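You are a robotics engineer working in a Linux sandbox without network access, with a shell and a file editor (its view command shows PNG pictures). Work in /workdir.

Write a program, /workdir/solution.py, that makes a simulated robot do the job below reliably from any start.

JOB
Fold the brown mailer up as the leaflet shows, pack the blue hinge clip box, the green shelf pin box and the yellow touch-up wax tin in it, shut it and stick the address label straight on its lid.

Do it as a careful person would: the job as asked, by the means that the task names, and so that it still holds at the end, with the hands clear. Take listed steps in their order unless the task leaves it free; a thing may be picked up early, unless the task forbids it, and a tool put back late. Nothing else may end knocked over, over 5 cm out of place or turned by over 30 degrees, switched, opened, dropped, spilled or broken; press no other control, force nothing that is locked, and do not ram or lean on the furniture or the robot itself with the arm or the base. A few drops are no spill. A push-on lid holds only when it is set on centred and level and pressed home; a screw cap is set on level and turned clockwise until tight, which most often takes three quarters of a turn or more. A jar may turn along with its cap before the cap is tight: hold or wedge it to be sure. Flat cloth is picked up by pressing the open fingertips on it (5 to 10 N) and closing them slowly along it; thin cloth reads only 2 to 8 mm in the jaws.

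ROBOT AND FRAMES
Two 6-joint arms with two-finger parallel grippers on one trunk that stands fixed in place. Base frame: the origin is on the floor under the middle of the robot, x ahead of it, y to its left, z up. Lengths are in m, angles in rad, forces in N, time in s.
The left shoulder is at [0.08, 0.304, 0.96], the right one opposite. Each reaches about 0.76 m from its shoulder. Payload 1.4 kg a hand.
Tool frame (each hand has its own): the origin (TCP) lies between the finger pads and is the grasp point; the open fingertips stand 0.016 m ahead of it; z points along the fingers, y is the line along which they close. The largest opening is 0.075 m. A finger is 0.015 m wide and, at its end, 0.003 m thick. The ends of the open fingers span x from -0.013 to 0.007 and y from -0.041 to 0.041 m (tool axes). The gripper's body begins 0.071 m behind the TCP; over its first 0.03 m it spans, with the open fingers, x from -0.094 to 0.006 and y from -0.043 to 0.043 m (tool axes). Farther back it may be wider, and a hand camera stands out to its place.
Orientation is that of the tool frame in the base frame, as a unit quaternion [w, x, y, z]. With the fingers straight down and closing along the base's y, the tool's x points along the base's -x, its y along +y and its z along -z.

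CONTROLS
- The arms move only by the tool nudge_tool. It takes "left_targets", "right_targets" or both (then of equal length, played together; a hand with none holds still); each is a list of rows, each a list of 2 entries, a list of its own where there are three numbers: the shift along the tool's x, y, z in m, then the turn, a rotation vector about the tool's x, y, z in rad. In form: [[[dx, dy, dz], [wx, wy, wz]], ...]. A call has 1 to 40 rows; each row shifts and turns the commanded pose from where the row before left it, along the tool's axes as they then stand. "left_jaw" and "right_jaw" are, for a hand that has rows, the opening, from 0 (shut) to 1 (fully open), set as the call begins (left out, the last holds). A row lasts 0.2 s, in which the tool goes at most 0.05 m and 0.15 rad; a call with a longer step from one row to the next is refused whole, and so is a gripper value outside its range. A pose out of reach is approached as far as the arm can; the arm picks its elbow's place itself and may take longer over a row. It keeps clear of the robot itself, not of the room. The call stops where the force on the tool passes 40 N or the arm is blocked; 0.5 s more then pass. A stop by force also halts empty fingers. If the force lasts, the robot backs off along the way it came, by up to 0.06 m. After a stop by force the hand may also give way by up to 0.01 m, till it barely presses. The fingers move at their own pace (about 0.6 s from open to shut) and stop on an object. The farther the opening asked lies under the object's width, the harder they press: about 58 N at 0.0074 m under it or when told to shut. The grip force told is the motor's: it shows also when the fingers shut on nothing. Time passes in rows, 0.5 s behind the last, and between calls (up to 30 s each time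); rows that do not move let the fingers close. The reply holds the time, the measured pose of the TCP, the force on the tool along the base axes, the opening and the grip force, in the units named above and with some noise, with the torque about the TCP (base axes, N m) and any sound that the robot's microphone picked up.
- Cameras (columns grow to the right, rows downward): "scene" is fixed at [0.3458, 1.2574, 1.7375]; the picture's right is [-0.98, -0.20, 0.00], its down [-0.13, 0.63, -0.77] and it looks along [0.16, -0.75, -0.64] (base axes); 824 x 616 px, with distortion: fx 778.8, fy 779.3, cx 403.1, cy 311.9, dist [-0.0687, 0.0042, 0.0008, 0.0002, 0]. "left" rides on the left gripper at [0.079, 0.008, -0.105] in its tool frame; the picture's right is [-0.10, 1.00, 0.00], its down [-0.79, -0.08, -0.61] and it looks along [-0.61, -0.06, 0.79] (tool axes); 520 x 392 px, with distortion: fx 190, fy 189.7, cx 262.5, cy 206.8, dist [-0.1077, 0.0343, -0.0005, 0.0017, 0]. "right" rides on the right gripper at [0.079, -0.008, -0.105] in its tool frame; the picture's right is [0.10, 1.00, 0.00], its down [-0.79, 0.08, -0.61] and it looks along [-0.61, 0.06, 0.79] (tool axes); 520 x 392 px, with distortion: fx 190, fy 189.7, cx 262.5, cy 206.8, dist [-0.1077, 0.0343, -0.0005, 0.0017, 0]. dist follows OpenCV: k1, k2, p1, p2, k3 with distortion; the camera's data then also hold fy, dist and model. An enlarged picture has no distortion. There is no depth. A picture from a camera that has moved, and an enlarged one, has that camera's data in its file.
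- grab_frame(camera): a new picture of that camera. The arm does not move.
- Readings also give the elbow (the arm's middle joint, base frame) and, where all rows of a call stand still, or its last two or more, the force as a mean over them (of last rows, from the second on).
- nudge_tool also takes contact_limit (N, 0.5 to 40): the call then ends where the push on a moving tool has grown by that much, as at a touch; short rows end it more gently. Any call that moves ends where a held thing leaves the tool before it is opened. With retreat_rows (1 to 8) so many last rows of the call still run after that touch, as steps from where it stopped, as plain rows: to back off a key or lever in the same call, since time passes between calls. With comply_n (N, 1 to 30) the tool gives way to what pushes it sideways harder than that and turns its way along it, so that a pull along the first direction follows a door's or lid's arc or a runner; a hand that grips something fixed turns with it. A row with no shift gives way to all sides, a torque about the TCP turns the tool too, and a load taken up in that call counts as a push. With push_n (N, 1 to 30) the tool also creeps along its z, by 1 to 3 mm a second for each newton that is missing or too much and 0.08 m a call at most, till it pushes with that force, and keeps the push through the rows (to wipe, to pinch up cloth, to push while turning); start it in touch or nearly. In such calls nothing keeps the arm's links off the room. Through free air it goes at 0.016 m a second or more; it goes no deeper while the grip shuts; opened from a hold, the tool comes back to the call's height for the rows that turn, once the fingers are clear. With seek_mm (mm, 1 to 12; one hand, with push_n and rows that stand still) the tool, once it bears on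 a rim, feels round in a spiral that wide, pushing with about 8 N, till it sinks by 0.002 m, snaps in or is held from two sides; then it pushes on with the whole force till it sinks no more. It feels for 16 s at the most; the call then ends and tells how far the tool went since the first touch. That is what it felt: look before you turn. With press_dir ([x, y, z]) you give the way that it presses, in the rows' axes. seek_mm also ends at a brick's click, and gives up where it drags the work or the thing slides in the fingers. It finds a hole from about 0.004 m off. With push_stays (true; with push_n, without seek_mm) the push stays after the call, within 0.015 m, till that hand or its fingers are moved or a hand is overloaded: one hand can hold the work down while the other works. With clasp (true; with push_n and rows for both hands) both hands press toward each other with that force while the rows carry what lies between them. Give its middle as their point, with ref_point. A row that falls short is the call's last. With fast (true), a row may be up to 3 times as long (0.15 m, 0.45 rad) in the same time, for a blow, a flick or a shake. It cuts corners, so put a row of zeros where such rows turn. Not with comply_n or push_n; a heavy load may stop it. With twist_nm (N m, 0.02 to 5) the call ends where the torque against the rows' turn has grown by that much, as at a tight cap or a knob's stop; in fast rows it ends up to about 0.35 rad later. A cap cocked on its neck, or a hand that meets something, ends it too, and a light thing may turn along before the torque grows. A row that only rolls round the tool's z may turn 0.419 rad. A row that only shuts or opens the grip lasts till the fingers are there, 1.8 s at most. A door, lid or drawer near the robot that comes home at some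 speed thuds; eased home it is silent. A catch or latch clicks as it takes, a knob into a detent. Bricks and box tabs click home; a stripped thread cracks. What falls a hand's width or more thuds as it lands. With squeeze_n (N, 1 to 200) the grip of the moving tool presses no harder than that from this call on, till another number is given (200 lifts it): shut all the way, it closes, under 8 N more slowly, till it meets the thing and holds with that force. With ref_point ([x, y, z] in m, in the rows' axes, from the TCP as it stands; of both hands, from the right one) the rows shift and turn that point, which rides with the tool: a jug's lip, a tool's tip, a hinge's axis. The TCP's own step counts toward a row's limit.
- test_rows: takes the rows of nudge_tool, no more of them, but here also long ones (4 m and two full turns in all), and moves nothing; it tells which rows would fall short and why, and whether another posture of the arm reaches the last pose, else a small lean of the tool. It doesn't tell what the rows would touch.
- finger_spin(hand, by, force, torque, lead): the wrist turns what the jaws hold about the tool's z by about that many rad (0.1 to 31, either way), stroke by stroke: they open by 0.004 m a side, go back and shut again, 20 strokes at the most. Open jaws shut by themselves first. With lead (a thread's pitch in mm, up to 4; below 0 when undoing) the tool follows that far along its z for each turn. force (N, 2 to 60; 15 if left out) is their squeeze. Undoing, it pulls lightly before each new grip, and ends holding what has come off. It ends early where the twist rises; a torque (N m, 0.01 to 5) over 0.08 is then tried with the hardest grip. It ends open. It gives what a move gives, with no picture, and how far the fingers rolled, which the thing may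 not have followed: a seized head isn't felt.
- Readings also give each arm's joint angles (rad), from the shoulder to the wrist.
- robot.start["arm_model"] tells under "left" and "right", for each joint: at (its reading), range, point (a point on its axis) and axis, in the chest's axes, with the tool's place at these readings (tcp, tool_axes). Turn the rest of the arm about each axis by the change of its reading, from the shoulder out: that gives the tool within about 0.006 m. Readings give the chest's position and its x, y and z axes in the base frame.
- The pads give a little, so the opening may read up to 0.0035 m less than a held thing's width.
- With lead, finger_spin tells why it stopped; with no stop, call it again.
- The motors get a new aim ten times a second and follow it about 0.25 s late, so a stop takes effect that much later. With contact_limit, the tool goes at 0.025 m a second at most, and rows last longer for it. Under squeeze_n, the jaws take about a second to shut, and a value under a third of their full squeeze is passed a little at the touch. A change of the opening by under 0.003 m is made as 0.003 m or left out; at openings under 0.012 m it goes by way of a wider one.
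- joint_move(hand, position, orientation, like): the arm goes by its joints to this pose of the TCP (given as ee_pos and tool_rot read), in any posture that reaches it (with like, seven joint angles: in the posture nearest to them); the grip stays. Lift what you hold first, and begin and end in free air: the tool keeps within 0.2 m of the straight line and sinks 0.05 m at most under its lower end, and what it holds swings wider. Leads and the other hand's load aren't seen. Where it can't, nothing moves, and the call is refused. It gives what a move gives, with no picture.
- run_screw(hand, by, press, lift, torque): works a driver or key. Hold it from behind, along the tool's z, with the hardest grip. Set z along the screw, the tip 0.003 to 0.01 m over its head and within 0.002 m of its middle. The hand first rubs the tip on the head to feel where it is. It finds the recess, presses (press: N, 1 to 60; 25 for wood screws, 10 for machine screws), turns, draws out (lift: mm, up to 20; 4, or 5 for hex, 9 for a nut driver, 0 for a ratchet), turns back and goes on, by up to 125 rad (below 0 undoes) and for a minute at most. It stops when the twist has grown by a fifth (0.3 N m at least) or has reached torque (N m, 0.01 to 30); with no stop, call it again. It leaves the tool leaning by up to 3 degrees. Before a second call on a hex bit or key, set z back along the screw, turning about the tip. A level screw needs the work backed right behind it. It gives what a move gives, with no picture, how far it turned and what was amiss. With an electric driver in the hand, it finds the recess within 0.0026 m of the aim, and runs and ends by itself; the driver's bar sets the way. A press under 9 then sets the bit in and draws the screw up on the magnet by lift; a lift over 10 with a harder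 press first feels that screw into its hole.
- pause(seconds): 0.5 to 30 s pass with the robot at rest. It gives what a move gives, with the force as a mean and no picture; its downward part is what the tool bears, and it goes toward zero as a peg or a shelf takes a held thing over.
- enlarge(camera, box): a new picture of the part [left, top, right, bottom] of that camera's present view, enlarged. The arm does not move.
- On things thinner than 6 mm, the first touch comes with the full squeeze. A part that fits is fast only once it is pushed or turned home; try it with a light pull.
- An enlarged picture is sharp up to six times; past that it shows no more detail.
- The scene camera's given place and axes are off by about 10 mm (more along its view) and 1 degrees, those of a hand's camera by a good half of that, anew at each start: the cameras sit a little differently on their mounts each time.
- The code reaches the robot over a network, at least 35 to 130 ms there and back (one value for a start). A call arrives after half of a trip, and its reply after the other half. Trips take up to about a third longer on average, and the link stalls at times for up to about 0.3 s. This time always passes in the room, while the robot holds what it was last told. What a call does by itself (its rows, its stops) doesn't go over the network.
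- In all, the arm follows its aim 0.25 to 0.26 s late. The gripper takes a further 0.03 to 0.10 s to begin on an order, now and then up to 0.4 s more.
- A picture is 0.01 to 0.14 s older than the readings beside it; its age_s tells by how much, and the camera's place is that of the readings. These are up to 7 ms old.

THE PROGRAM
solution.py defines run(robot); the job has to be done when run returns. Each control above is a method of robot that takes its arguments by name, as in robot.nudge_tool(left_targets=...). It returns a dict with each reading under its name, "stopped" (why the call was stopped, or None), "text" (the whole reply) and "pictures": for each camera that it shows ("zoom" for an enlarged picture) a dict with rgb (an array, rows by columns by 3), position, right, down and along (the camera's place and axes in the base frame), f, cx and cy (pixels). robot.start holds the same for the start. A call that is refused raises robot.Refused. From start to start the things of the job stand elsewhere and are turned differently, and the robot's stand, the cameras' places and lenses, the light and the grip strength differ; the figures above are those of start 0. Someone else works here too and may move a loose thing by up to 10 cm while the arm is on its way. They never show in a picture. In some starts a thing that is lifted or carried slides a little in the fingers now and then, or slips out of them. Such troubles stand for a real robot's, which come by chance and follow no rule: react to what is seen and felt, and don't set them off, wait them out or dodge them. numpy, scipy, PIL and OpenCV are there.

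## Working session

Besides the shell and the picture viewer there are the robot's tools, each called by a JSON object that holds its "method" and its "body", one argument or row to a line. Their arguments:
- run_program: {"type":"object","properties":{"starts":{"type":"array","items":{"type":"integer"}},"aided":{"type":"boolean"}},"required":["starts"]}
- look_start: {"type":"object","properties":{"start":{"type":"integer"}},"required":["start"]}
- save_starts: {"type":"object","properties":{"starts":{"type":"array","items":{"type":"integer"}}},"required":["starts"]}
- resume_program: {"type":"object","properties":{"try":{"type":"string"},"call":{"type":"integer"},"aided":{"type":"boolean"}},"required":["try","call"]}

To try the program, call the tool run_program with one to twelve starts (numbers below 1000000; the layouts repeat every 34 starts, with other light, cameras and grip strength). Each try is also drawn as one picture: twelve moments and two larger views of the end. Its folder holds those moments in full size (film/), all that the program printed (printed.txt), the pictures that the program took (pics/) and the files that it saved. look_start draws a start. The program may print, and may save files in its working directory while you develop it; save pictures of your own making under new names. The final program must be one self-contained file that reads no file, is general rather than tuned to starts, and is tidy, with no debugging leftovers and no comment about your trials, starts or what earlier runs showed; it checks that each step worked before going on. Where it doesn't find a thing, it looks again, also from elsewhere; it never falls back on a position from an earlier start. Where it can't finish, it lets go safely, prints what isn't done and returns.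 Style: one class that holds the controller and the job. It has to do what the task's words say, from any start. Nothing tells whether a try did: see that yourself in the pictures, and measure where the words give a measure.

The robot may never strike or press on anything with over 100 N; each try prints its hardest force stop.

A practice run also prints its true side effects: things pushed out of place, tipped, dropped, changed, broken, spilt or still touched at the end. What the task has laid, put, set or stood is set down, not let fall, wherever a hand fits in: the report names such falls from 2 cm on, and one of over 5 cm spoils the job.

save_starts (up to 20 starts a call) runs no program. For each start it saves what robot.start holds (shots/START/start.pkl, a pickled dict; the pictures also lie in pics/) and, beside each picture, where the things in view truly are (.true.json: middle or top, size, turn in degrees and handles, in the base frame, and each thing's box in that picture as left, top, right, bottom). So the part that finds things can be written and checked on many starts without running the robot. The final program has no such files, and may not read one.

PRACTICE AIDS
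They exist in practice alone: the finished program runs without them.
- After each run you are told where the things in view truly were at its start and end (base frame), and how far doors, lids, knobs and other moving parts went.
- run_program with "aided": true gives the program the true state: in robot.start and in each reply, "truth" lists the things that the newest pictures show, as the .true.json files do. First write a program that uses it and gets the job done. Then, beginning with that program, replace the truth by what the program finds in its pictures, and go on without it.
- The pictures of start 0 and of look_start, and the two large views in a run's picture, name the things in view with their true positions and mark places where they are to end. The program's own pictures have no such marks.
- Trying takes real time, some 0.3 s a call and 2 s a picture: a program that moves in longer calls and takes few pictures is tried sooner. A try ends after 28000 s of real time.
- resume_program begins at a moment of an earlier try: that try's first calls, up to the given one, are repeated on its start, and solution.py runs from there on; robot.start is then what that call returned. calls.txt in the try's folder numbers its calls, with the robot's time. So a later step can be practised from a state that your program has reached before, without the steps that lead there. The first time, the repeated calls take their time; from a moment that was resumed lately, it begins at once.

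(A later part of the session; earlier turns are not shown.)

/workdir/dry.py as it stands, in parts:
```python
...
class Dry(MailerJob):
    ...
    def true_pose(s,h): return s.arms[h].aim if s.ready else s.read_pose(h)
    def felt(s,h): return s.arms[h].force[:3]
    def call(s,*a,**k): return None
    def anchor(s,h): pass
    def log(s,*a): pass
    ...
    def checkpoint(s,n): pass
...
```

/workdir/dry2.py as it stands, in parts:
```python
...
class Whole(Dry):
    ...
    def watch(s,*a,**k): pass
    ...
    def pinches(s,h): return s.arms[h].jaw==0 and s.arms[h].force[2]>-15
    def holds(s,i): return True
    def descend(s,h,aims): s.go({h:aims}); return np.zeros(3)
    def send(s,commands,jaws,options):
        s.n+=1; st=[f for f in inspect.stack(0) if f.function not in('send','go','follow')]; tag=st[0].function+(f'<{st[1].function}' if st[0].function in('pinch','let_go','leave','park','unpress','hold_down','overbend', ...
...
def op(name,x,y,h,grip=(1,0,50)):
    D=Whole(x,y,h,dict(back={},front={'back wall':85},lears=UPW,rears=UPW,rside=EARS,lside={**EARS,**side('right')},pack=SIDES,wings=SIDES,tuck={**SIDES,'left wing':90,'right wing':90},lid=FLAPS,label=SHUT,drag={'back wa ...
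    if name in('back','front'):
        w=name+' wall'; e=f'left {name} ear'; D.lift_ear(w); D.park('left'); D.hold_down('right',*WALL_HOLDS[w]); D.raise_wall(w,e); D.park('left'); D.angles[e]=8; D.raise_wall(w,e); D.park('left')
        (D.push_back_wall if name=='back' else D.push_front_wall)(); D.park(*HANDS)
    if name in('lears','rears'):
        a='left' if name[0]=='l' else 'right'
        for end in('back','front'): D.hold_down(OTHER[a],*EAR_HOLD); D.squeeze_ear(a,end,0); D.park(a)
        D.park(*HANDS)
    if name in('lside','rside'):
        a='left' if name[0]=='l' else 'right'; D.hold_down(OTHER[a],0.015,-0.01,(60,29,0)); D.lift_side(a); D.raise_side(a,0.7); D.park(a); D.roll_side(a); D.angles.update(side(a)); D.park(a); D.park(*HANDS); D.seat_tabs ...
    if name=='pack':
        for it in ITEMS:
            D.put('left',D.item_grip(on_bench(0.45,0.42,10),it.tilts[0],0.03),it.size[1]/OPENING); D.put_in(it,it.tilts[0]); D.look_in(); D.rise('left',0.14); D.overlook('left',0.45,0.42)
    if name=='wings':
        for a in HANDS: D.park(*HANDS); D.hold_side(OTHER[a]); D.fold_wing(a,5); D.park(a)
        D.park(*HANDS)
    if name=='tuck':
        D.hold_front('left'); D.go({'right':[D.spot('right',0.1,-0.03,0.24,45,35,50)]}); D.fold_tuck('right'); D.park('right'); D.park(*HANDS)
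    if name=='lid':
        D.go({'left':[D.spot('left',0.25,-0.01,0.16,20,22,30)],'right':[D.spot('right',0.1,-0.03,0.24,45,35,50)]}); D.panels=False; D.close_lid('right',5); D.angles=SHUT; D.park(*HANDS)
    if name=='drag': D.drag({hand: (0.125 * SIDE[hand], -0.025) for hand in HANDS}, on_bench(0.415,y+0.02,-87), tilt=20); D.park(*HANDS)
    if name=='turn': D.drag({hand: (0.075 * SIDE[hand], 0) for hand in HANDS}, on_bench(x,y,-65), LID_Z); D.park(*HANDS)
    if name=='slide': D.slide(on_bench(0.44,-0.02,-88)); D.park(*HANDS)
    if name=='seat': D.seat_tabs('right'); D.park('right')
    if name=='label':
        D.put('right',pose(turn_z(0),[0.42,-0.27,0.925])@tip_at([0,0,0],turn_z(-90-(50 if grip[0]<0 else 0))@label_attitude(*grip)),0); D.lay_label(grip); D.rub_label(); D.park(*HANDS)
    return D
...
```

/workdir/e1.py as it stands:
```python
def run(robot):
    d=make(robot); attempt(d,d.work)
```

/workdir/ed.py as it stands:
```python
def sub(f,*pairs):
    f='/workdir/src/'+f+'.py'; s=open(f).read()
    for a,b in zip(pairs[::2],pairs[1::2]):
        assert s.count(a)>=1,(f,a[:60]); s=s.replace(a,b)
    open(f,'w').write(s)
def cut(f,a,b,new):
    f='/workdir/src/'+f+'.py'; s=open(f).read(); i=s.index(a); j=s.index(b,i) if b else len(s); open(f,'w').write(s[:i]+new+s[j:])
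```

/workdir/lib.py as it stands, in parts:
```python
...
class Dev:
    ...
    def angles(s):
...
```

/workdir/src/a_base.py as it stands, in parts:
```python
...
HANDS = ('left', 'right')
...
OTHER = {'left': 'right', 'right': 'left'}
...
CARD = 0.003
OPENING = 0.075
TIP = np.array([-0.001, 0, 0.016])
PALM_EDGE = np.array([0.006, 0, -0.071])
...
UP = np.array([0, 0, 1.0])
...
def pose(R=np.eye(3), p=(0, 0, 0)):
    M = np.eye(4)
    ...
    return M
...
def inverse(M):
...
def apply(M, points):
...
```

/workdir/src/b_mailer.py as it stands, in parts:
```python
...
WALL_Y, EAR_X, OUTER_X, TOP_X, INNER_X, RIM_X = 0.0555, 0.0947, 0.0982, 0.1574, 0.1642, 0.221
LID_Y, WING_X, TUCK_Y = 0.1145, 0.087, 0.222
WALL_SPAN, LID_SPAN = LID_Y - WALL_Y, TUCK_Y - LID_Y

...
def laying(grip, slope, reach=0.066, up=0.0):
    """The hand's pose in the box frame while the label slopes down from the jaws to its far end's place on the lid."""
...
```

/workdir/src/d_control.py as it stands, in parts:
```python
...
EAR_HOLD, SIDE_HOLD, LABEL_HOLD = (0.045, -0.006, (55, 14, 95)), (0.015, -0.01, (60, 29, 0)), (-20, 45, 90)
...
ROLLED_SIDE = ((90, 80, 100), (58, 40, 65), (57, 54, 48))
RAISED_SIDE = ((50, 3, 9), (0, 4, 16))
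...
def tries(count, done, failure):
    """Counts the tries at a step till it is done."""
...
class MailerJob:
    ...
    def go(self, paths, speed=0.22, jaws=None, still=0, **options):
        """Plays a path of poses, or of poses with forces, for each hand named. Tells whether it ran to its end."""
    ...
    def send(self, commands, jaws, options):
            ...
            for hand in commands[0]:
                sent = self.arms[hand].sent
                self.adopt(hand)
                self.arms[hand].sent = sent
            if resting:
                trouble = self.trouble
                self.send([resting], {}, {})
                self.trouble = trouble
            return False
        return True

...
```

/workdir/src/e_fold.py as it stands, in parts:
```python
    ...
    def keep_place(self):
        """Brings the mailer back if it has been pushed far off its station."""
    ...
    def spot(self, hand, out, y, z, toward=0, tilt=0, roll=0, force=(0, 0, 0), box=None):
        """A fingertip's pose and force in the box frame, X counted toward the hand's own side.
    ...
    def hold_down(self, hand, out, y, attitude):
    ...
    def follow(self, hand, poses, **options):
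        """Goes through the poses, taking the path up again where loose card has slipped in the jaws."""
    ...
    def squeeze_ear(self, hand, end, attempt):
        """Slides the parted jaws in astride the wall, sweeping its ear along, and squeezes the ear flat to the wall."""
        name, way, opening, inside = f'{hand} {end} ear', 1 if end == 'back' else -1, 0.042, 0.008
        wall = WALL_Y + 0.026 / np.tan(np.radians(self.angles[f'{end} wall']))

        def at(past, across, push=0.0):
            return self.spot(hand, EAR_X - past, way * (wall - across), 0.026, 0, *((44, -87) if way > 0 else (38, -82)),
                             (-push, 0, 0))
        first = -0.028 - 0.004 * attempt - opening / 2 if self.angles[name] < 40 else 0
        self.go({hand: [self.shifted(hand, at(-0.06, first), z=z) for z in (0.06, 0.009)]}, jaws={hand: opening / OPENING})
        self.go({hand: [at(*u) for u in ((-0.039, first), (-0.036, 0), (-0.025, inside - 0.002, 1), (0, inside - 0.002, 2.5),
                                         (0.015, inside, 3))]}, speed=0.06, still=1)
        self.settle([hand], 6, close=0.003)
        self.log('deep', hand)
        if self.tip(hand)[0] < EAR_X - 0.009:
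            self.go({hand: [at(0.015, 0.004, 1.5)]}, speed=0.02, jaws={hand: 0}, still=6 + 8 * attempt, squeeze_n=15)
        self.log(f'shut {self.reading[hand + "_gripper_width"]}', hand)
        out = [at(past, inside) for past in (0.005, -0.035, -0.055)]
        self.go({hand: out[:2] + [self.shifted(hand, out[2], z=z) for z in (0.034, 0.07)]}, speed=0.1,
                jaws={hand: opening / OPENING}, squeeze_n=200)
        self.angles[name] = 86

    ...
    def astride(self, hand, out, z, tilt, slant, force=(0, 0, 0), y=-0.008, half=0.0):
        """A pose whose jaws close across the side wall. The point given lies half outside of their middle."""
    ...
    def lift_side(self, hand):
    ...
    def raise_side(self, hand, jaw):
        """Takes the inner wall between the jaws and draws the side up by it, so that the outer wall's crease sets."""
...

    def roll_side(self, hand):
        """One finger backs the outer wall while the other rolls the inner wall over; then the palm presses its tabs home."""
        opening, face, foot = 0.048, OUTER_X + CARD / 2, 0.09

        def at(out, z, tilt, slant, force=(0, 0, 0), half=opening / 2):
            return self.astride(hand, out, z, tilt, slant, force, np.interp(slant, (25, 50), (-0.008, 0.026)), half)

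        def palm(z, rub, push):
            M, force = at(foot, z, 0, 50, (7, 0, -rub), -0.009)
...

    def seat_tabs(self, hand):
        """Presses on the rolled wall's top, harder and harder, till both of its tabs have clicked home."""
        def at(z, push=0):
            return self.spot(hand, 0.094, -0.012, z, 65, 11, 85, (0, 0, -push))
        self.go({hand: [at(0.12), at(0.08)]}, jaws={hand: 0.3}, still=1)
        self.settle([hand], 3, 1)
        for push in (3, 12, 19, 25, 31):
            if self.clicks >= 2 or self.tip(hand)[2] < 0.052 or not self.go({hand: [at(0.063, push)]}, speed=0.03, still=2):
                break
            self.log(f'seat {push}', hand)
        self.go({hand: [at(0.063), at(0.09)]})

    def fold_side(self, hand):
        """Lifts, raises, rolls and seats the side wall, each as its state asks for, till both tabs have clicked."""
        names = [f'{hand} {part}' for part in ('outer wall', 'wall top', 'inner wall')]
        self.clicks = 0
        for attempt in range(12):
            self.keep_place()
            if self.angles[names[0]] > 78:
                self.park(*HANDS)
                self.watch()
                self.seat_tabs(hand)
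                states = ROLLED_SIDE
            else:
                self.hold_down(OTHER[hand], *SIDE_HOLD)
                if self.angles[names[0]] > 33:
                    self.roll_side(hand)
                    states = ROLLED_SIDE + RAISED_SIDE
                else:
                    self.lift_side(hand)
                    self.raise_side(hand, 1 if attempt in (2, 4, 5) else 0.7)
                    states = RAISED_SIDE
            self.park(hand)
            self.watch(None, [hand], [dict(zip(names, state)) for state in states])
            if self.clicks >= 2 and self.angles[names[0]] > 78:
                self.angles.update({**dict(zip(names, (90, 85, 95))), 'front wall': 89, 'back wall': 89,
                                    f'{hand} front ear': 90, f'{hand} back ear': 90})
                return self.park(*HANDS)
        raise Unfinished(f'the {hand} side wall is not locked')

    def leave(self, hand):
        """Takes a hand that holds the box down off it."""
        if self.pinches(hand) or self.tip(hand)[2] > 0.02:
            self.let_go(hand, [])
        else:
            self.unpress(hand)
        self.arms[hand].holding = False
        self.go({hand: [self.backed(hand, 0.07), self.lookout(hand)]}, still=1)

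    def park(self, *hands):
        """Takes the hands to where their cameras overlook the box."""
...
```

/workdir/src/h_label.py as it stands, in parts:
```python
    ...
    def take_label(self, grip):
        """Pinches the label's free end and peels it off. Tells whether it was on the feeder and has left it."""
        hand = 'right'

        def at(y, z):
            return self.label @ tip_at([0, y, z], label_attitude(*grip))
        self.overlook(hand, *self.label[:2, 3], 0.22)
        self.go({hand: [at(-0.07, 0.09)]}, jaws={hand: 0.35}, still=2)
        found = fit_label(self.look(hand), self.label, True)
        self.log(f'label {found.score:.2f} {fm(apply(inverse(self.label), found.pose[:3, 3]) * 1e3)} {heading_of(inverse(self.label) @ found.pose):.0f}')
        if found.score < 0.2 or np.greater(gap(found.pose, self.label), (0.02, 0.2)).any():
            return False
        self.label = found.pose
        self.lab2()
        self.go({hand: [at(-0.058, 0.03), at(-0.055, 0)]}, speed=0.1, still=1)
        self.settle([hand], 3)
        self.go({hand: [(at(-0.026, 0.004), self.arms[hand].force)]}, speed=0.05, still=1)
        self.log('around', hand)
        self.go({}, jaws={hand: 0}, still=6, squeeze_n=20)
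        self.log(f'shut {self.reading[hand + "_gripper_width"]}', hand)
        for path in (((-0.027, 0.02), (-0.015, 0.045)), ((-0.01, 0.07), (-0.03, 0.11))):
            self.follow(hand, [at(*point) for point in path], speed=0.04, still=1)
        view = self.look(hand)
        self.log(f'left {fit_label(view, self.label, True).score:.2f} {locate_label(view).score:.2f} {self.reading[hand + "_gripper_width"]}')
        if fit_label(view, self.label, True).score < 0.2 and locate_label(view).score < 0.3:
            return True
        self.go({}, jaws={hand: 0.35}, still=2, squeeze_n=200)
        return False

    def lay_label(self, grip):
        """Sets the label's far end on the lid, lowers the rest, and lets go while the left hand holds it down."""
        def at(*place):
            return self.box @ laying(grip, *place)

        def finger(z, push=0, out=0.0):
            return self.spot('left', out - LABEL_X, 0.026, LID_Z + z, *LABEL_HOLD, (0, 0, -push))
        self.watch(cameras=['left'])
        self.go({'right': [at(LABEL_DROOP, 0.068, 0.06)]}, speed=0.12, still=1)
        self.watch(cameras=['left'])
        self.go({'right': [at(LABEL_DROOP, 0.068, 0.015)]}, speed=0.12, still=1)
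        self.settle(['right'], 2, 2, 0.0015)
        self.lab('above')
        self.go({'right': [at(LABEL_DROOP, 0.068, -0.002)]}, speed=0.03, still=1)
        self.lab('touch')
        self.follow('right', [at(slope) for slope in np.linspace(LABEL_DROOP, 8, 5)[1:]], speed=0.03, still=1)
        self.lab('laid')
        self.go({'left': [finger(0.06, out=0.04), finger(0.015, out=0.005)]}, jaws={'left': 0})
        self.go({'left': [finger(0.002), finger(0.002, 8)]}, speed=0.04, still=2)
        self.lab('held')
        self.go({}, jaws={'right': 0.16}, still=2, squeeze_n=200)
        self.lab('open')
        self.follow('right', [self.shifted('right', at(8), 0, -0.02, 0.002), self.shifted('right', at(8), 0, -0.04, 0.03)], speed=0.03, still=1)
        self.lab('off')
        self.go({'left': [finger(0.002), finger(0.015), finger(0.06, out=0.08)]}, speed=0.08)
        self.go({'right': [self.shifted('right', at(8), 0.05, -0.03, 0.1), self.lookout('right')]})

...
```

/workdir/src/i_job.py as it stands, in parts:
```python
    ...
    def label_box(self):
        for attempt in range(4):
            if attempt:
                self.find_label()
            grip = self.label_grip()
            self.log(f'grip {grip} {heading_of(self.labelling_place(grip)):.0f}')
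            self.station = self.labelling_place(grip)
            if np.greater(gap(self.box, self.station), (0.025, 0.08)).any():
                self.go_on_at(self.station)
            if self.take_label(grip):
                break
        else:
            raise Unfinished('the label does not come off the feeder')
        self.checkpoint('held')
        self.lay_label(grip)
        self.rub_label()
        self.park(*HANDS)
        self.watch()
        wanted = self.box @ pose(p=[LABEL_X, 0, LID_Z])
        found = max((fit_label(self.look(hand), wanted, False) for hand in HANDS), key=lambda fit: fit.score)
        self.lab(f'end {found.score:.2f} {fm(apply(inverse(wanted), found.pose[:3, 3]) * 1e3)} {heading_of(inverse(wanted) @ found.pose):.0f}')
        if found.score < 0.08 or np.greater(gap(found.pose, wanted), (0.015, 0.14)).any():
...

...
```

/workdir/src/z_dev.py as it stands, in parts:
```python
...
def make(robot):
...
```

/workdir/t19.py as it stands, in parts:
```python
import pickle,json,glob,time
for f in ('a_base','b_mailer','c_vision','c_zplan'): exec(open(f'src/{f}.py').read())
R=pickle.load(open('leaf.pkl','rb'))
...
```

```bash
cd /workdir && for s in 21 17; do echo "#### $s"; grep -h "!!\|==\|IK\|REFUSED\|recog\|inside\|end \|track.*:" runs/082_start$s/log.txt | sed 's/dbox.*//; s/the commanded pose is now the measured one//' | cut -c1-130; done
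```

```text
#### 21
== room call 65 t=82
== dragged call 96 t=125
107 track 0.65 n278 bw:-1 lbe:1 |  
116 track 0.65 n281 bw:-1 lbe:17 |  
135 track 0.63 n252 bw:52 lbe:-2 | bw=53 lbe=3 lw=-39 lid=-0 
147 track 0.66 n283 bw:85 lbe:-5 | bw=87 lbe=-7 lw=-34 lid=-0 rbe=-14 
159 track 0.65 n283 bw:86 lbe:-8 | bw=87 lbe=-9 lw=-34 lid=-0 rbe=-15 
183 track 0.61 n251 fw:-1 lfe:7 |  
192 track 0.60 n256 fw:1 lfe:20 |  
   IK 205 left [0.002 0.040] [0.21 0.55 2.42 -0.04 0.92 2.06]
   IK 207 left [0.004 0.082] [0.22 0.53 2.48 -0.14 0.95 2.06]
211 track 0.65 n268 fw:54 lfe:4 | fw=53 lfe=6 
223 track 0.62 n224 fw:60 lfe:6 | fw=56 
250 track 0.61 n254 fw:88 lfe:-7 | fw=87 lfe=-6 rfe=-13 
== walls call 250 t=451
264 track 0.66 n226 lbe:76 bw:84 | lbe=78 
273 track 0.64 n232 lbe:92 bw:85 | bw=88 lbe=93 
282 track 0.63 n223 lfe:88 fw:83 | fw=83 lfe=88 
311 track 0.60 n228 rbe:74 bw:85 | bw=88 rbe=77 
320 track 0.58 n207 rbe:92 bw:86 | bw=88 rbe=93 
329 track 0.61 n234 rfe:88 fw:86 | rfe=87 
== ears call 336 t=624
355 recog 0.62 n220 row:45 rwt:9 riw:16 | rfe=87 riw=13 row=48 rwt=4 
372 recog 0.68 n204 row:90 rwt:80 riw:100 |  
   !! 381 heard: click, click
384 recog 0.66 n279 row:89 rwt:80 riw:100 |  
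== rside call 399 t=728
418 recog 0.67 n227 low:46 lwt:7 liw:17 | liw=14 low=46 lwt=7 
435 recog 0.68 n166 low:53 lwt:52 liw:46 | lfe=88 liw=50 low=59 lwt=53 
   !! 443 heard: click, click
448 recog 0.73 n191 low:90 lwt:80 liw:100 |  
== sides call 454 t=826
483 inside 0.92   
   IK 484 left [0.003 0.013] [-0.27 0.57 1.02 1.54 1.57 -0.00]
514 inside 0.87   
543 inside 0.86   
== packed call 543 t=945
546 track 0.73 n506 lw:-21 rw:-3 lid:-0 |  
564 track 0.74 n188 lw:92 lid:-2 | lw=95 lid=-2 
588 track 0.76 n185 rw:89 lid:-3 | lid=-1 rw=93 
== wings call 594 t=1045
611 track 0.74 n192 tf:58 lid:3 | bw=91 lid=0 tf=57 
617 track 0.76 n421 lid:2 |  
== flaps call 617 t=1096
634 recog 0.74 n514 lid:88 tf:88 |  
== shut call 634 t=1128
== held call 658 t=1164
684 end 0.21 [-10 4 0] -2 label [10 3 60] yaw1 tilt2 [58 62] l[-208 -11 181] r[211 -29 179]  
#### 17
== room call 59 t=81
== dragged call 106 t=146
117 track 0.63 n277 bw:-1 lbe:13 |  
136 track 0.61 n251 bw:51 lbe:2 | bw=52 lbe=2 lw=-33 row=1 
148 track 0.63 n286 bw:86 lbe:-6 | bw=87 lbe=-7 lw=-30 lid=-1 rbe=-13 
171 track 0.61 n252 fw:-0 lfe:21 |  
190 track 0.66 n272 fw:58 lfe:-1 | fw=57 lfe=1 
201 track 0.64 n269 fw:87 lfe:-9 | fw=88 lfe=-9 rfe=-15 
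== walls call 201 t=348
215 track 0.67 n231 lbe:78 bw:82 | bw=84 lbe=79 
224 track 0.67 n206 lfe:10 fw:87 |  
253 track 0.66 n229 lfe:95 fw:85 | fw=85 lfe=94 
281 track 0.60 n239 rbe:78 bw:84 | bw=86 rbe=79 
289 track 0.62 n230 rfe:84 fw:85 | rfe=83 
== ears call 307 t=541
326 recog 0.64 n234 row:43 rwt:9 riw:17 | rbe=79 rfe=83 riw=11 row=48 rwt=6 
   !! 338 heard: click, click
343 recog 0.66 n218 row:89 rwt:81 riw:100 | bw=88 fw=88 
== rside call 361 t=635
380 recog 0.59 n188 low:50 lwt:7 liw:13 | lbe=85 liw=13 low=50 lwt=1 
397 recog 0.69 n159 low:52 lwt:53 liw:48 | lbe=86 liw=51 low=59 lwt=51 
   !! 405 heard: click, click
410 recog 0.74 n192 low:89 lwt:80 liw:100 | bw=89 
== sides call 416 t=731
447 inside 0.66   
494 inside 0.89   
522 inside 0.83   
== packed call 522 t=868
525 track 0.74 n548 lw:14 rw:2 lid:-1 |  
537 track 0.75 n202 lw:-14 lid:-3 |  
551 track 0.76 n193 lw:88 lid:-2 | lw=92 lid=-1 
575 track 0.76 n225 rw:89 lid:-3 | lid=-1 rw=93 
== wings call 581 t=984
598 track 0.76 n187 tf:58 lid:4 | bw=91 lid=0 tf=58 
604 track 0.78 n431 lid:3 |  
== flaps call 604 t=1034
   !! 612 stopped in row 1 (right hand): the held thing left the tool; 
624 recog 0.75 n516 lid:89 tf:88 |  
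== shut call 624 t=1069
== held call 637 t=1090
662 end 0.27 [13 1 0] 1 label [29 -2 60] yaw-1 tilt2 [58 62] l[-213 -14 180] r[213 -22 179]  
```

```bash
cd /workdir && for s in 082_start21 082_start17 081_start14; do echo "#### $s"; sed -n '/== shut/,$p' runs/$s/log.txt | grep -v dabbed | cut -c1-150; done; sed -n '/^201 /,/^224 /p' runs/082_start17/log.txt | cut -c1-150
```

```text
#### 082_start21
== shut call 634 t=1128
634 grip (-1, 0, 50) -70   dbox[-9 7 1]
637 track 0.74 n505  |  dbox[-10 8 1]
641 dragged l tip[-75 -0 60] err[2 -1 -1] F[-1 -4 -8] f11  dbox[-4 11 -2]
641 dragged r tip[75 -0 61] err[2 12 1] F[-0 1 -10] f11  dbox[-4 11 -2]
645 track 0.73 n529  |  dbox[-5 10 1]
649 label 0.43 [2 -3 0] 0   dbox[-5 10 1]
649 label err [-8 13 0] -0
654 around r tip[280 -233 82] err[6 0 3] F[-0 1 -0] f3  dbox[-5 10 1]
655 shut 0.0003 r tip[282 -229 87] err[7 4 8] F[-0 -2 -0] f6  dbox[-5 10 1]
658 left 0.01 0.00 0.0003   dbox[-5 10 1]
== held call 658 t=1164
659 track 0.74 n257  |  dbox[-1 11 1]
661 track 0.76 n242  |  dbox[-1 10 1]
664 above label [8 12 98] yaw0 tilt45 [70 126] l[-206 -10 180] r[21 -19 122]  dbox[-1 10 1]
665 touch label [8 15 86] yaw0 tilt36 [62 110] l[-206 -10 180] r[21 -19 105]  dbox[-1 10 1]
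666 laid label [11 5 68] yaw1 tilt2 [59 77] l[-205 -14 180] r[23 -34 73]  dbox[-2 11 0]
668 held label [11 5 68] yaw1 tilt2 [59 77] l[19 17 67] r[22 -34 73]  dbox[-2 11 0]
669 open label [10 4 66] yaw1 tilt2 [59 72] l[18 18 67] r[22 -33 73]  dbox[-2 10 0]
670 off label [10 3 61] yaw1 tilt2 [59 62] l[18 18 67] r[22 -74 100]  dbox[-2 10 0]
682 track 0.73 n520  |  dbox[-4 10 -0]
684 end 0.21 [-10 4 0] -2 label [10 3 60] yaw1 tilt2 [58 62] l[-208 -11 181] r[211 -29 179]  dbox[-4 10 -0]
#### 082_start17
== shut call 624 t=1069
624 grip (1, 20, 35) -88   dbox[-4 11 1]
628 label 0.39 [-3 0 0] -0   dbox[-4 11 1]
628 label err [-2 4 0] 0
633 around r tip[227 -144 77] err[-6 -0 -2] F[-0 -1 1] f3  dbox[-4 11 1]
634 shut 0.0004 r tip[228 -140 86] err[-4 4 7] F[0 1 -4] f6  dbox[-4 11 1]
637 left 0.13 0.00 0.0004   dbox[-4 11 1]
== held call 637 t=1090
638 track 0.75 n252  |  dbox[-0 11 1]
640 track 0.74 n244  |  dbox[-1 10 1]
642 above label [27 9 104] yaw-1 tilt44 [76 132] l[-208 -24 179] r[22 -17 125]  dbox[-1 10 1]
643 touch label [28 10 87] yaw-1 tilt40 [61 113] l[-208 -24 179] r[22 -17 106]  dbox[-1 10 1]
644 laid label [29 2 69] yaw0 tilt2 [60 77] l[-208 -23 179] r[21 -34 70]  dbox[-1 9 1]
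646 held label [29 1 68] yaw-1 tilt2 [59 77] l[17 18 67] r[21 -34 70]  dbox[-1 9 1]
647 open label [29 0 65] yaw-1 tilt2 [59 72] l[17 18 67] r[21 -34 70]  dbox[-1 9 1]
648 off label [29 -2 60] yaw-1 tilt2 [58 62] l[17 18 67] r[20 -75 97]  dbox[-1 9 1]
660 track 0.74 n506  |  dbox[-2 10 1]
662 end 0.27 [13 1 0] 1 label [29 -2 60] yaw-1 tilt2 [58 62] l[-213 -14 180] r[213 -22 179]  dbox[-2 10 1]
#### 081_start14
== shut call 576 t=1020
576 grip (1, 0, 50) -88   dbox[-3 10 0]
580 label 0.41 [2 -3 0] -0   dbox[-3 10 0]
580 label err [-4 9 0] -0
584 around r tip[245 -76 81] err[2 -1 2] F[0 1 0] f3  dbox[-3 10 0]
585 shut 0.0002 r tip[243 -71 88] err[0 4 9] F[0 1 -2] f5  dbox[-3 10 0]
588 left 0.00 0.23 0.0002   dbox[-3 10 0]
== held call 588 t=1040
589 track 0.70 n236  |  dbox[-1 11 1]
591 track 0.71 n239  |  dbox[-2 11 1]
594 above label [22 13 98] yaw-1 tilt45 [69 126] l[-212 -17 179] r[22 -19 121]  dbox[-2 11 1]
595 touch label [21 17 86] yaw-1 tilt36 [62 111] l[-212 -17 179] r[22 -17 106]  dbox[-2 11 1]
596 laid label [21 8 69] yaw-1 tilt2 [59 78] l[-212 -16 179] r[21 -32 74]  dbox[-2 10 1]
598 held label [21 9 68] yaw-1 tilt2 [59 77] l[20 18 69] r[21 -32 74]  dbox[-2 9 1]
599 open label [22 6 65] yaw-1 tilt2 [59 70] l[20 18 69] r[21 -32 71]  dbox[-2 9 1]
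600 off label [22 5 61] yaw-1 tilt2 [59 63] l[20 18 69] r[19 -72 99]  dbox[-2 9 1]
612 track 0.71 n496  |  dbox[-3 10 0]
614 end 0.25 [2 8 0] -3 label [22 5 61] yaw-1 tilt2 [58 63] l[-211 -16 177] r[212 -23 179]  dbox[-3 10 0]
201 track 0.64 n269 fw:87 lfe:-9 | fw=88 lfe=-9 rfe=-15 dbox[-1 7 -0]
== walls call 201 t=348
211 deep l tip[-77 48 26] err[3 -1 0] F[-1 2 0] f19 bw=80 lbe=128 lw=-32 dbox[-1 6 -0]
212 shut 0.0155 l tip[-76 50 26] err[4 -3 -0] F[1 1 0] f18 bw=86 lbe=154 dbox[-1 6 -0]
215 track 0.67 n231 lbe:78 bw:82 | bw=84 lbe=79 dbox[-3 9 1]
220 deep l tip[-78 -52 24] err[2 -3 -2] F[2 5 2] f18 fw=96 lfe=12 dbox[12 25 -8]
221 shut 0.0 l tip[-75 -53 27] err[5 -0 1] F[-2 -0 2] f17 fw=88 lfe=7 dbox[12 25 -9]
224 track 0.67 n206 lfe:10 fw:87 |  dbox[-3 9 1]
```

```bash
cd /workdir && cat > /tmp/e.py <<'E'
from ed import *
cut('e_fold',"    def roll_side(self, hand):","    def seat_tabs",
'''    def over_side(self, hand, out, z, tilt=0, slant=50, force=(0, 0, 0), half=0.005):
        return self.astride(hand, out, z, tilt, slant, force, np.interp(slant, (25, 50), (-0.008, 0.026)), half)

    def roll_side(self, hand):
        """One finger backs the outer wall while the other rolls the inner wall over."""
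        opening, up = 0.048, 0.006 * (hand == 'left' and self.angles[f'{hand} wall top'] < 30)

        def at(out, z, tilt, slant, force=(0, 0, 0)):
            return self.over_side(hand, out, z, tilt, slant, force, opening / 2)
        self.go({hand: [at(0.235, 0.15, 45, 10), at(0.235, 0.03, 45, 10)]}, jaws={hand: opening / OPENING})
        self.go({hand: [at(0.19, 0.03, 45, 20, (-1, 0, 0)), at(0.135, 0.042, 45, 36, (-2, 0, 0))]}, speed=0.07)
        self.log('over', hand)
        self.follow(hand, [at(SIDE_FACE, 0.04 + up / 2, 45, 42, (-3, 0, -1))], speed=0.05, still=1)
        self.follow(hand, [at(SIDE_FACE, z + up, tilt, slant, (-2.5, 0, -1.5))
                           for z, tilt, slant in ((0.038, 30, 46), (0.036, 15, 49), (0.036, 0, 50))], speed=0.04, still=1)
        self.log('rolled', hand)
        self.lock_side(hand, 0.03 + up)

    def lock_side(self, hand, height):
        """Squeezes the rolled wall, so that its tabs come over their slots, and presses them home with the palm."""
        def at(z, force=(0, 0, 0)):
            return self.over_side(hand, SIDE_FACE, z, force=force)

        def palm(z, rub, push):
            M, force = self.over_side(hand, 0.09, z, force=(7, 0, -rub), half=-0.009)
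            return M, np.r_[force - UP * push, np.cross(M[:3, :3] @ (PALM_EDGE - TIP), -UP * push)]
        self.follow(hand, [at(height, (0, 0, -1))], speed=0.02, jaws={hand: 0}, still=7, squeeze_n=35)
        self.log(f'shut {self.reading[hand + "_gripper_width"]} {self.reading[hand + "_grasp_force"]}', hand)
        if self.reading[f'{hand}_gripper_width'] < 0.0168:
            self.go({hand: [at(0.03, (6, 0, -1))]})
            self.follow(hand, [palm(0.03, 1, 0)], speed=0.02, jaws={hand: 0.24}, still=1, squeeze_n=200)
            self.follow(hand, [palm(0.015, 4, 2)], speed=0.02, still=1)
            self.log('rubbed', hand)
            for push in (8, 14, 19, 22):
                if self.clicks >= 2 or not self.go({hand: [palm(0.013, 3, push)]}, speed=0.02, still=2):
                    break
                self.log(f'palm {push}', hand)
            self.follow(hand, [palm(0.015, 0, 0), at(0.024)], speed=0.04)
        self.go({}, jaws={hand: 0.4}, still=2, squeeze_n=200)
        self.go({hand: [self.over_side(hand, SIDE_FACE, 0.08, 0, 45)]}, speed=0.12)

    def relock_side(self, hand):
        """Comes down astride a wall that is rolled in but not locked, and squeezes it again."""
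        self.go({hand: [self.over_side(hand, SIDE_FACE, z, 0, 45) for z in (0.13, 0.08)]}, jaws={hand: 0.4})
        self.go({hand: [self.over_side(hand, SIDE_FACE, 0.03)]}, speed=0.08, still=1)
        self.log('astride', hand)
        self.lock_side(hand, 0.026)

''')
sub('e_fold',"def seat_tabs(self, hand):","def seat_tabs(self, hand, out):","self.spot(hand, 0.094, -0.012, z, 65, 11, 85","self.spot(hand, out, -0.012, z, 65, 11, 85")
cut('e_fold',"        self.clicks = 0\n        for attempt in range(12):","    def leave(",
'''        self.clicks, presses = 0, 0
        for attempt in tries(12, lambda: self.clicks >= 2 and self.angles[names[0]] > 78, f'the {hand} side wall is not locked'):
            self.keep_place()
            outer, states = self.angles[names[0]], ROLLED_SIDE + RAISED_SIDE
            if outer > 78 and presses % 2 == 0:
                self.park(*HANDS)
                self.watch()
                self.seat_tabs(hand, (0.092, 0.088, 0.095)[presses % 3])
            else:
                self.hold_down(OTHER[hand], *SIDE_HOLD)
                if outer > 78:
                    self.relock_side(hand)
                elif outer > 33:
                    self.roll_side(hand)
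                else:
                    self.lift_side(hand)
                    self.raise_side(hand, 1 if attempt in (2, 4, 5) else 0.7)
                    states = RAISED_SIDE
            presses += outer > 78
            self.park(hand)
            self.watch(None, [hand], [dict(zip(names, state)) for state in states])
        self.angles.update({**dict(zip(names, (90, 85, 95))), 'front wall': 89, 'back wall': 89,
                            f'{hand} front ear': 90, f'{hand} back ear': 90})
        self.park(*HANDS)

''')
sub('b_mailer',"WALL_SPAN, LID_SPAN = LID_Y - WALL_Y, TUCK_Y - LID_Y","WALL_SPAN, LID_SPAN, SIDE_FACE = LID_Y - WALL_Y, TUCK_Y - LID_Y, OUTER_X + CARD / 2")
sub('h_label','''        """Pinches the label's free end and peels it off. Tells whether it was on the feeder and has left it."""''',
'''        """Pinches the label's free end and peels it off. Tells how far right of its middle it is held, or None."""''',
"            return False\n        self.label = found.pose","            return None\n        self.label = found.pose",
"""        self.log(f'shut {self.reading[hand + "_gripper_width"]}', hand)
""","""        self.log(f'shut {self.reading[hand + "_gripper_width"]}', hand)
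        aside = apply(inverse(self.label) @ self.true_pose(hand), TIP)[0]
""",
"            return True\n        self.go({}, jaws={hand: 0.35}, still=2, squeeze_n=200)\n        return False","            return aside\n        self.go({}, jaws={hand: 0.35}, still=2, squeeze_n=200)\n        return None",
"def lay_label(self, grip):","def lay_label(self, grip, aside):","return self.box @ laying(grip, *place)\n\n        def finger","return self.box @ pose(p=[aside, 0, 0]) @ laying(grip, *place)\n\n        def finger")
sub('i_job',"            if self.take_label(grip):\n","            if (aside := self.take_label(grip)) is not None:\n","self.lay_label(grip)","self.lay_label(grip, aside)")
E
python3 /tmp/e.py && sed -i 's/D.seat_tabs(a);/D.seat_tabs(a,0.092); D.park(a); D.hold_down(OTHER[a],*SIDE_HOLD); D.relock_side(a);/; s/D.seat_tabs(.right.);/D.seat_tabs("right",0.092);/; s/D.lay_label(grip);/D.lay_label(grip,0.0);/' dry2.py && grep -n "reading" dry.py | head -5; cat > e2.py <<'E'
def run(robot):
    d=make(robot)
    def f():
        d.fold_side('left'); d.watch(); d.checkpoint('sides')
    attempt(d,f)
E
python3 dry2.py lside,.44,.05,-88 rside,.42,.2,-84 2>&1 | cut -c1-220
```

```text
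lside,.44,.05,-88
   roll_side: Lfin/Rpalm=18 Lpalm/Rpalm=21
   lock_side: Lpalm/Rpalm=25
   park<op: lpalm-tf=3
rside,.42,.2,-84
   roll_side: Lpalm/Rfin=20 Lpalm/Rpalm=21
```

```bash
cd /workdir && cat > /tmp/e.py <<'E'
from ed import *
cut('e_fold',"        if self.reading[f'{hand}_gripper_width'] < 0.0168:","        self.go({hand: [self.over_side(hand, SIDE_FACE, 0.08, 0, 45)]}",
'''        upright = self.reading[f'{hand}_gripper_width'] < 0.0168
        self.go({hand: [at(0.03, (6, 0, -1))]})
        self.follow(hand, [palm(0.03, 1, 0)], speed=0.02, jaws={hand: 0.24}, still=1, squeeze_n=200)
        self.follow(hand, [palm(0.015, 4, 2)], speed=0.02, still=1)
        self.log('rubbed', hand)
        for push in (8, 14, 19, 22) if upright else ():
            if self.clicks >= 2 or not self.go({hand: [palm(0.013, 3, push)]}, speed=0.02, still=2):
                break
            self.log(f'palm {push}', hand)
        self.follow(hand, [palm(0.015, 0, 0), at(0.024)], speed=0.04)
        self.go({}, jaws={hand: 0.4}, still=2)
''')
E
python3 /tmp/e.py && ./mk e1.py
```

```text
(no output)
```

{"method": "run_program", "body": {
  "starts": [2,9,10,7,20,27,0,12,33,5],
  "aided": true
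}}

```text
start 2: the program ran to its end; ended at 1577 s after 916 calls; force stops 1, the hardest at 40 N; side effects: none; picture: runs/083_start2/film.png
truly, at the start (base frame, m): brown mailer middle [0.44, 0.025, 0.741], turned -105.0 degrees; blue hinge clip box middle [0.376, 0.5, 0.749], turned -57.0 degrees; brown mailer inside top [0.444, 0.024, 0.743], turned -105.0 degrees; green shelf pin box middle [0.312, 0.257, 0.748], turned 71.0 degrees; yellow touch-up wax tin middle [0.381, 0.376, 0.748], turned -171.0 degrees; address label middle [0.475, -0.23, 0.815], turned -59.0 degrees; brown mailer left front ear middle [0.391, 0.162, 0.741], turned to -0.0 degrees (shut 90.0, open 0.0); brown mailer left wall top middle [0.482, 0.18, 0.741], turned to 0.0 degrees (shut 90.0, open 0.0); brown mailer left inner wall middle [0.491, 0.211, 0.741], turned to 0.0 degrees (shut 90.0, open 0.0); brown mailer left outer wall middle [0.474, 0.148, 0.741], turned to -0.0 degrees (shut 90.0, open 0.0); brown mailer front wall middle [0.358, 0.047, 0.741], turned to 0.0 degrees (shut 90.0, open 0.0); brown mailer right inner wall middle [0.39, -0.162, 0.741], turned to 0.0 degrees (shut 90.0, open 0.0); label feeder middle [0.512, -0.208, 0.777], turned -59.0 degrees; brown mailer left back ear middle [0.552, 0.118, 0.741], turned to 0.0 degrees (shut 90.0, open 0.0); brown mailer right wall top middle [0.398, -0.131, 0.741], turned to 0.0 degrees (shut 90.0, open 0.0); brown mailer right front ear middle [0.328, -0.069, 0.741], turned to -0.0 degrees (shut 90.0, open 0.0)
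truly, at the end (base frame, m): blue hinge clip box middle [0.46, 0.02, 0.752], turned 25.0 degrees; yellow touch-up wax tin middle [0.397, 0.074, 0.751], turned -154.0 degrees; address label middle [0.456, 0.038, 0.807], turned -64.0 degrees; label feeder middle [0.512, -0.208, 0.777], turned -59.0 degrees; brown mailer right wall top middle [0.482, -0.032, 0.801], turned to 78.5 degrees (shut 90.0, open 0.0); brown mailer left wall top middle [0.397, 0.138, 0.801], turned to 79.6 degrees (shut 90.0, open 0.0); brown mailer right lid wing middle [0.476, -0.024, 0.785], turned to 95.3 degrees (shut 90.0, open 0.0); brown mailer left lid wing middle [0.399, 0.128, 0.785], turned to 93.5 degrees (shut 90.0, open 0.0); brown mailer right outer wall middle [0.484, -0.035, 0.771], turned to 89.6 degrees (shut 90.0, open 0.0); brown mailer left outer wall middle [0.395, 0.141, 0.771], turned to 89.6 degrees (shut 90.0, open 0.0); brown mailer lid middle [0.44, 0.053, 0.806], turned to 82.6 degrees (shut 90.0, open 0.0); brown mailer tuck flap middle [0.393, 0.029, 0.786], turned to 96.2 degrees (shut 90.0, open 0.0); brown mailer front wall middle [0.39, 0.028, 0.771], turned to 89.4 degrees (shut 90.0, open 0.0); leaflet middle [0.69, 0.411, 0.873], turned -82.0 degrees
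truly, parts that move: brown mailer left front ear turns from 90 (shut) to 0 (open) degrees: -0 at the start, -32 to 166.9 on the way, 89.5 at the end; brown mailer left wall top turns from 90 (shut) to 0 (open) degrees: 0 at the start, 0 to 81.7 on the way, 79.6 at the end; brown mailer left inner wall turns from 90 (shut) to 0 (open) degrees: 0 at the start, -0.1 to 127.8 on the way, 99.6 at the end; brown mailer left outer wall turns from 90 (shut) to 0 (open) degrees: -0 at the start, -0 to 90.6 on the way, 89.6 at the end; brown mailer front wall turns from 90 (shut) to 0 (open) degrees: 0 at the start, 0 to 147.7 on the way, 89.4 at the end; brown mailer right inner wall turns from 90 (shut) to 0 (open) degrees: 0 at the start, -4.9 to 109.4 on the way, 100.6 at the end; brown mailer left back ear turns from 90 (shut) to 0 (open) degrees: 0 at the start, -27.9 to 154.2 on the way, 89.5 at the end; brown mailer right wall top turns from 90 (shut) to 0 (open) degrees: 0 at the start, -1.7 to 89.2 on the way, 78.5 at the end
ok 916

start 9: the program ran to its end; ended at 1098 s after 591 calls; force stops 0; side effects: sp box right side is still touched; sp box right inner is still touched; picture: runs/083_start9/film.png
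truly, at the start (base frame, m): brown mailer middle [0.447, 0.055, 0.741], turned 44.0 degrees; blue hinge clip box middle [0.353, 0.416, 0.749], turned -25.0 degrees; brown mailer inside top [0.445, 0.057, 0.743], turned 44.0 degrees; green shelf pin box middle [0.508, 0.307, 0.748], turned -73.0 degrees; yellow touch-up wax tin middle [0.391, 0.588, 0.748], turned -90.0 degrees; address label middle [0.508, -0.137, 0.815], turned -121.0 degrees; brown mailer tuck flap middle [0.274, 0.232, 0.741], turned to -0.0 degrees (shut 90.0, open 0.0); brown mailer lid middle [0.33, 0.175, 0.741], turned to -0.0 degrees (shut 90.0, open 0.0); brown mailer right lid wing middle [0.407, 0.251, 0.741], turned to 0.0 degrees (shut 90.0, open 0.0); brown mailer left lid wing middle [0.252, 0.1, 0.741], turned to 0.0 degrees (shut 90.0, open 0.0); brown mailer back wall middle [0.388, 0.115, 0.741], turned to -0.0 degrees (shut 90.0, open 0.0); brown mailer right back ear middle [0.474, 0.198, 0.741], turned to 0.0 degrees (shut 90.0, open 0.0); brown mailer left back ear middle [0.304, 0.031, 0.741], turned to 0.0 degrees (shut 90.0, open 0.0); brown mailer left inner wall middle [0.309, -0.08, 0.741], turned to 0.0 degrees (shut 90.0, open 0.0); label feeder middle [0.545, -0.159, 0.777], turned -121.0 degrees; brown mailer left front ear middle [0.42, -0.089, 0.741], turned to -0.0 degrees (shut 90.0, open 0.0)
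truly, at the end (base frame, m): brown mailer middle [0.434, 0.092, 0.741], turned -86.0 degrees; blue hinge clip box middle [0.439, 0.054, 0.752], turned 2.0 degrees; brown mailer inside top [0.438, 0.092, 0.743], turned -86.0 degrees; green shelf pin box middle [0.461, 0.121, 0.751], turned -86.0 degrees; yellow touch-up wax tin middle [0.412, 0.119, 0.751], turned -127.0 degrees; address label middle [0.508, -0.137, 0.815], turned -121.0 degrees; brown mailer right front ear middle [0.41, -0.005, 0.77], turned to 89.6 degrees (shut 90.0, open 0.0); brown mailer right inner wall middle [0.44, 0.0, 0.772], turned to 94.4 degrees (shut 90.0, open 0.0); brown mailer right outer wall middle [0.441, -0.006, 0.771], turned to 90.0 degrees (shut 90.0, open 0.0); brown mailer right wall top middle [0.441, -0.003, 0.801], turned to 86.1 degrees (shut 90.0, open 0.0); brown mailer front wall middle [0.378, 0.088, 0.771], turned to 89.8 degrees (shut 90.0, open 0.0); brown mailer right lid wing middle [0.5, -0.012, 0.855], turned to 0.2 degrees (shut 90.0, open 0.0); brown mailer back wall middle [0.49, 0.096, 0.771], turned to 89.4 degrees (shut 90.0, open 0.0); brown mailer lid middle [0.492, 0.096, 0.854], turned to -1.5 degrees (shut 90.0, open 0.0); brown mailer left lid wing middle [0.498, 0.201, 0.855], turned to -37.8 degrees (shut 90.0, open 0.0); brown mailer left wall top middle [0.427, 0.187, 0.801], turned to 81.6 degrees (shut 90.0, open 0.0)
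truly, parts that move: brown mailer tuck flap turns from 90 (shut) to 0 (open) degrees: -0 at the start, -0.5 to -0 on the way, -0.5 at the end; brown mailer lid turns from 90 (shut) to 0 (open) degrees: -0 at the start, -10.2 to 14.1 on the way, -1.5 at the end; brown mailer right lid wing turns from 90 (shut) to 0 (open) degrees: 0 at the start, -0.6 to 0.4 on the way, 0.2 at the end; brown mailer left lid wing turns from 90 (shut) to 0 (open) degrees: 0 at the start, -67.1 to 0.1 on the way, -37.8 at the end; brown mailer back wall turns from 90 (shut) to 0 (open) degrees: -0 at the start, -0 to 146.8 on the way, 89.4 at the end; brown mailer right back ear turns from 90 (shut) to 0 (open) degrees: 0 at the start, -13.4 to 172 on the way, 89.6 at the end; brown mailer left back ear turns from 90 (shut) to 0 (open) degrees: 0 at the start, -27.9 to 172 on the way, 89.5 at the end; brown mailer left inner wall turns from 90 (shut) to 0 (open) degrees: 0 at the start, -0.1 to 109.5 on the way, 97.6 at the end
FAIL 591 Unfinished('the left wing does not stay in')

start 10: the program ran to its end; ended at 1150 s after 621 calls; force stops 0; side effects: none; picture: runs/083_start10/film.png
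truly, at the start (base frame, m): brown mailer middle [0.47, 0.067, 0.741], turned 32.0 degrees; blue hinge clip box middle [0.416, 0.519, 0.749], turned 111.0 degrees; brown mailer inside top [0.468, 0.07, 0.743], turned 32.0 degrees; green shelf pin box middle [0.579, 0.287, 0.748], turned 16.0 degrees; yellow touch-up wax tin middle [0.539, 0.435, 0.748], turned -160.0 degrees; address label middle [0.398, -0.235, 0.815], turned -90.0 degrees; brown mailer left inner wall middle [0.307, -0.036, 0.741], turned to 0.0 degrees (shut 90.0, open 0.0); brown mailer tuck flap middle [0.337, 0.277, 0.741], turned to -0.0 degrees (shut 90.0, open 0.0); brown mailer left wall top middle [0.334, -0.019, 0.741], turned to 0.0 degrees (shut 90.0, open 0.0); brown mailer left outer wall middle [0.362, -0.002, 0.741], turned to -0.0 degrees (shut 90.0, open 0.0); brown mailer lid middle [0.38, 0.209, 0.741], turned to -0.0 degrees (shut 90.0, open 0.0); brown mailer left lid wing middle [0.288, 0.152, 0.741], turned to 0.0 degrees (shut 90.0, open 0.0); brown mailer left back ear middle [0.324, 0.074, 0.741], turned to 0.0 degrees (shut 90.0, open 0.0); brown mailer left front ear middle [0.414, -0.068, 0.741], turned to -0.0 degrees (shut 90.0, open 0.0); brown mailer back wall middle [0.424, 0.139, 0.741], turned to -0.0 degrees (shut 90.0, open 0.0); brown mailer right lid wing middle [0.471, 0.268, 0.741], turned to 0.0 degrees (shut 90.0, open 0.0)
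truly, at the end (base frame, m): address label middle [0.435, -0.016, 0.8], turned -89.0 degrees; label feeder middle [0.441, -0.235, 0.777], turned -90.0 degrees; brown mailer left wall top middle [0.427, 0.102, 0.801], turned to 82.3 degrees (shut 90.0, open 0.0); brown mailer right wall top middle [0.432, -0.088, 0.801], turned to 79.2 degrees (shut 90.0, open 0.0); brown mailer left outer wall middle [0.427, 0.105, 0.771], turned to 89.6 degrees (shut 90.0, open 0.0); brown mailer right outer wall middle [0.432, -0.092, 0.771], turned to 89.6 degrees (shut 90.0, open 0.0); brown mailer left lid wing middle [0.428, 0.093, 0.777], turned to 92.6 degrees (shut 90.0, open 0.0); brown mailer left inner wall middle [0.427, 0.098, 0.772], turned to 96.9 degrees (shut 90.0, open 0.0); brown mailer right lid wing middle [0.432, -0.08, 0.777], turned to 90.2 degrees (shut 90.0, open 0.0); brown mailer right inner wall middle [0.432, -0.084, 0.773], turned to 100.0 degrees (shut 90.0, open 0.0); brown mailer lid middle [0.43, 0.007, 0.798], turned to 91.3 degrees (shut 90.0, open 0.0); brown mailer front wall middle [0.373, 0.005, 0.771], turned to 89.3 degrees (shut 90.0, open 0.0); leaflet middle [0.736, 0.461, 0.873], turned -88.0 degrees
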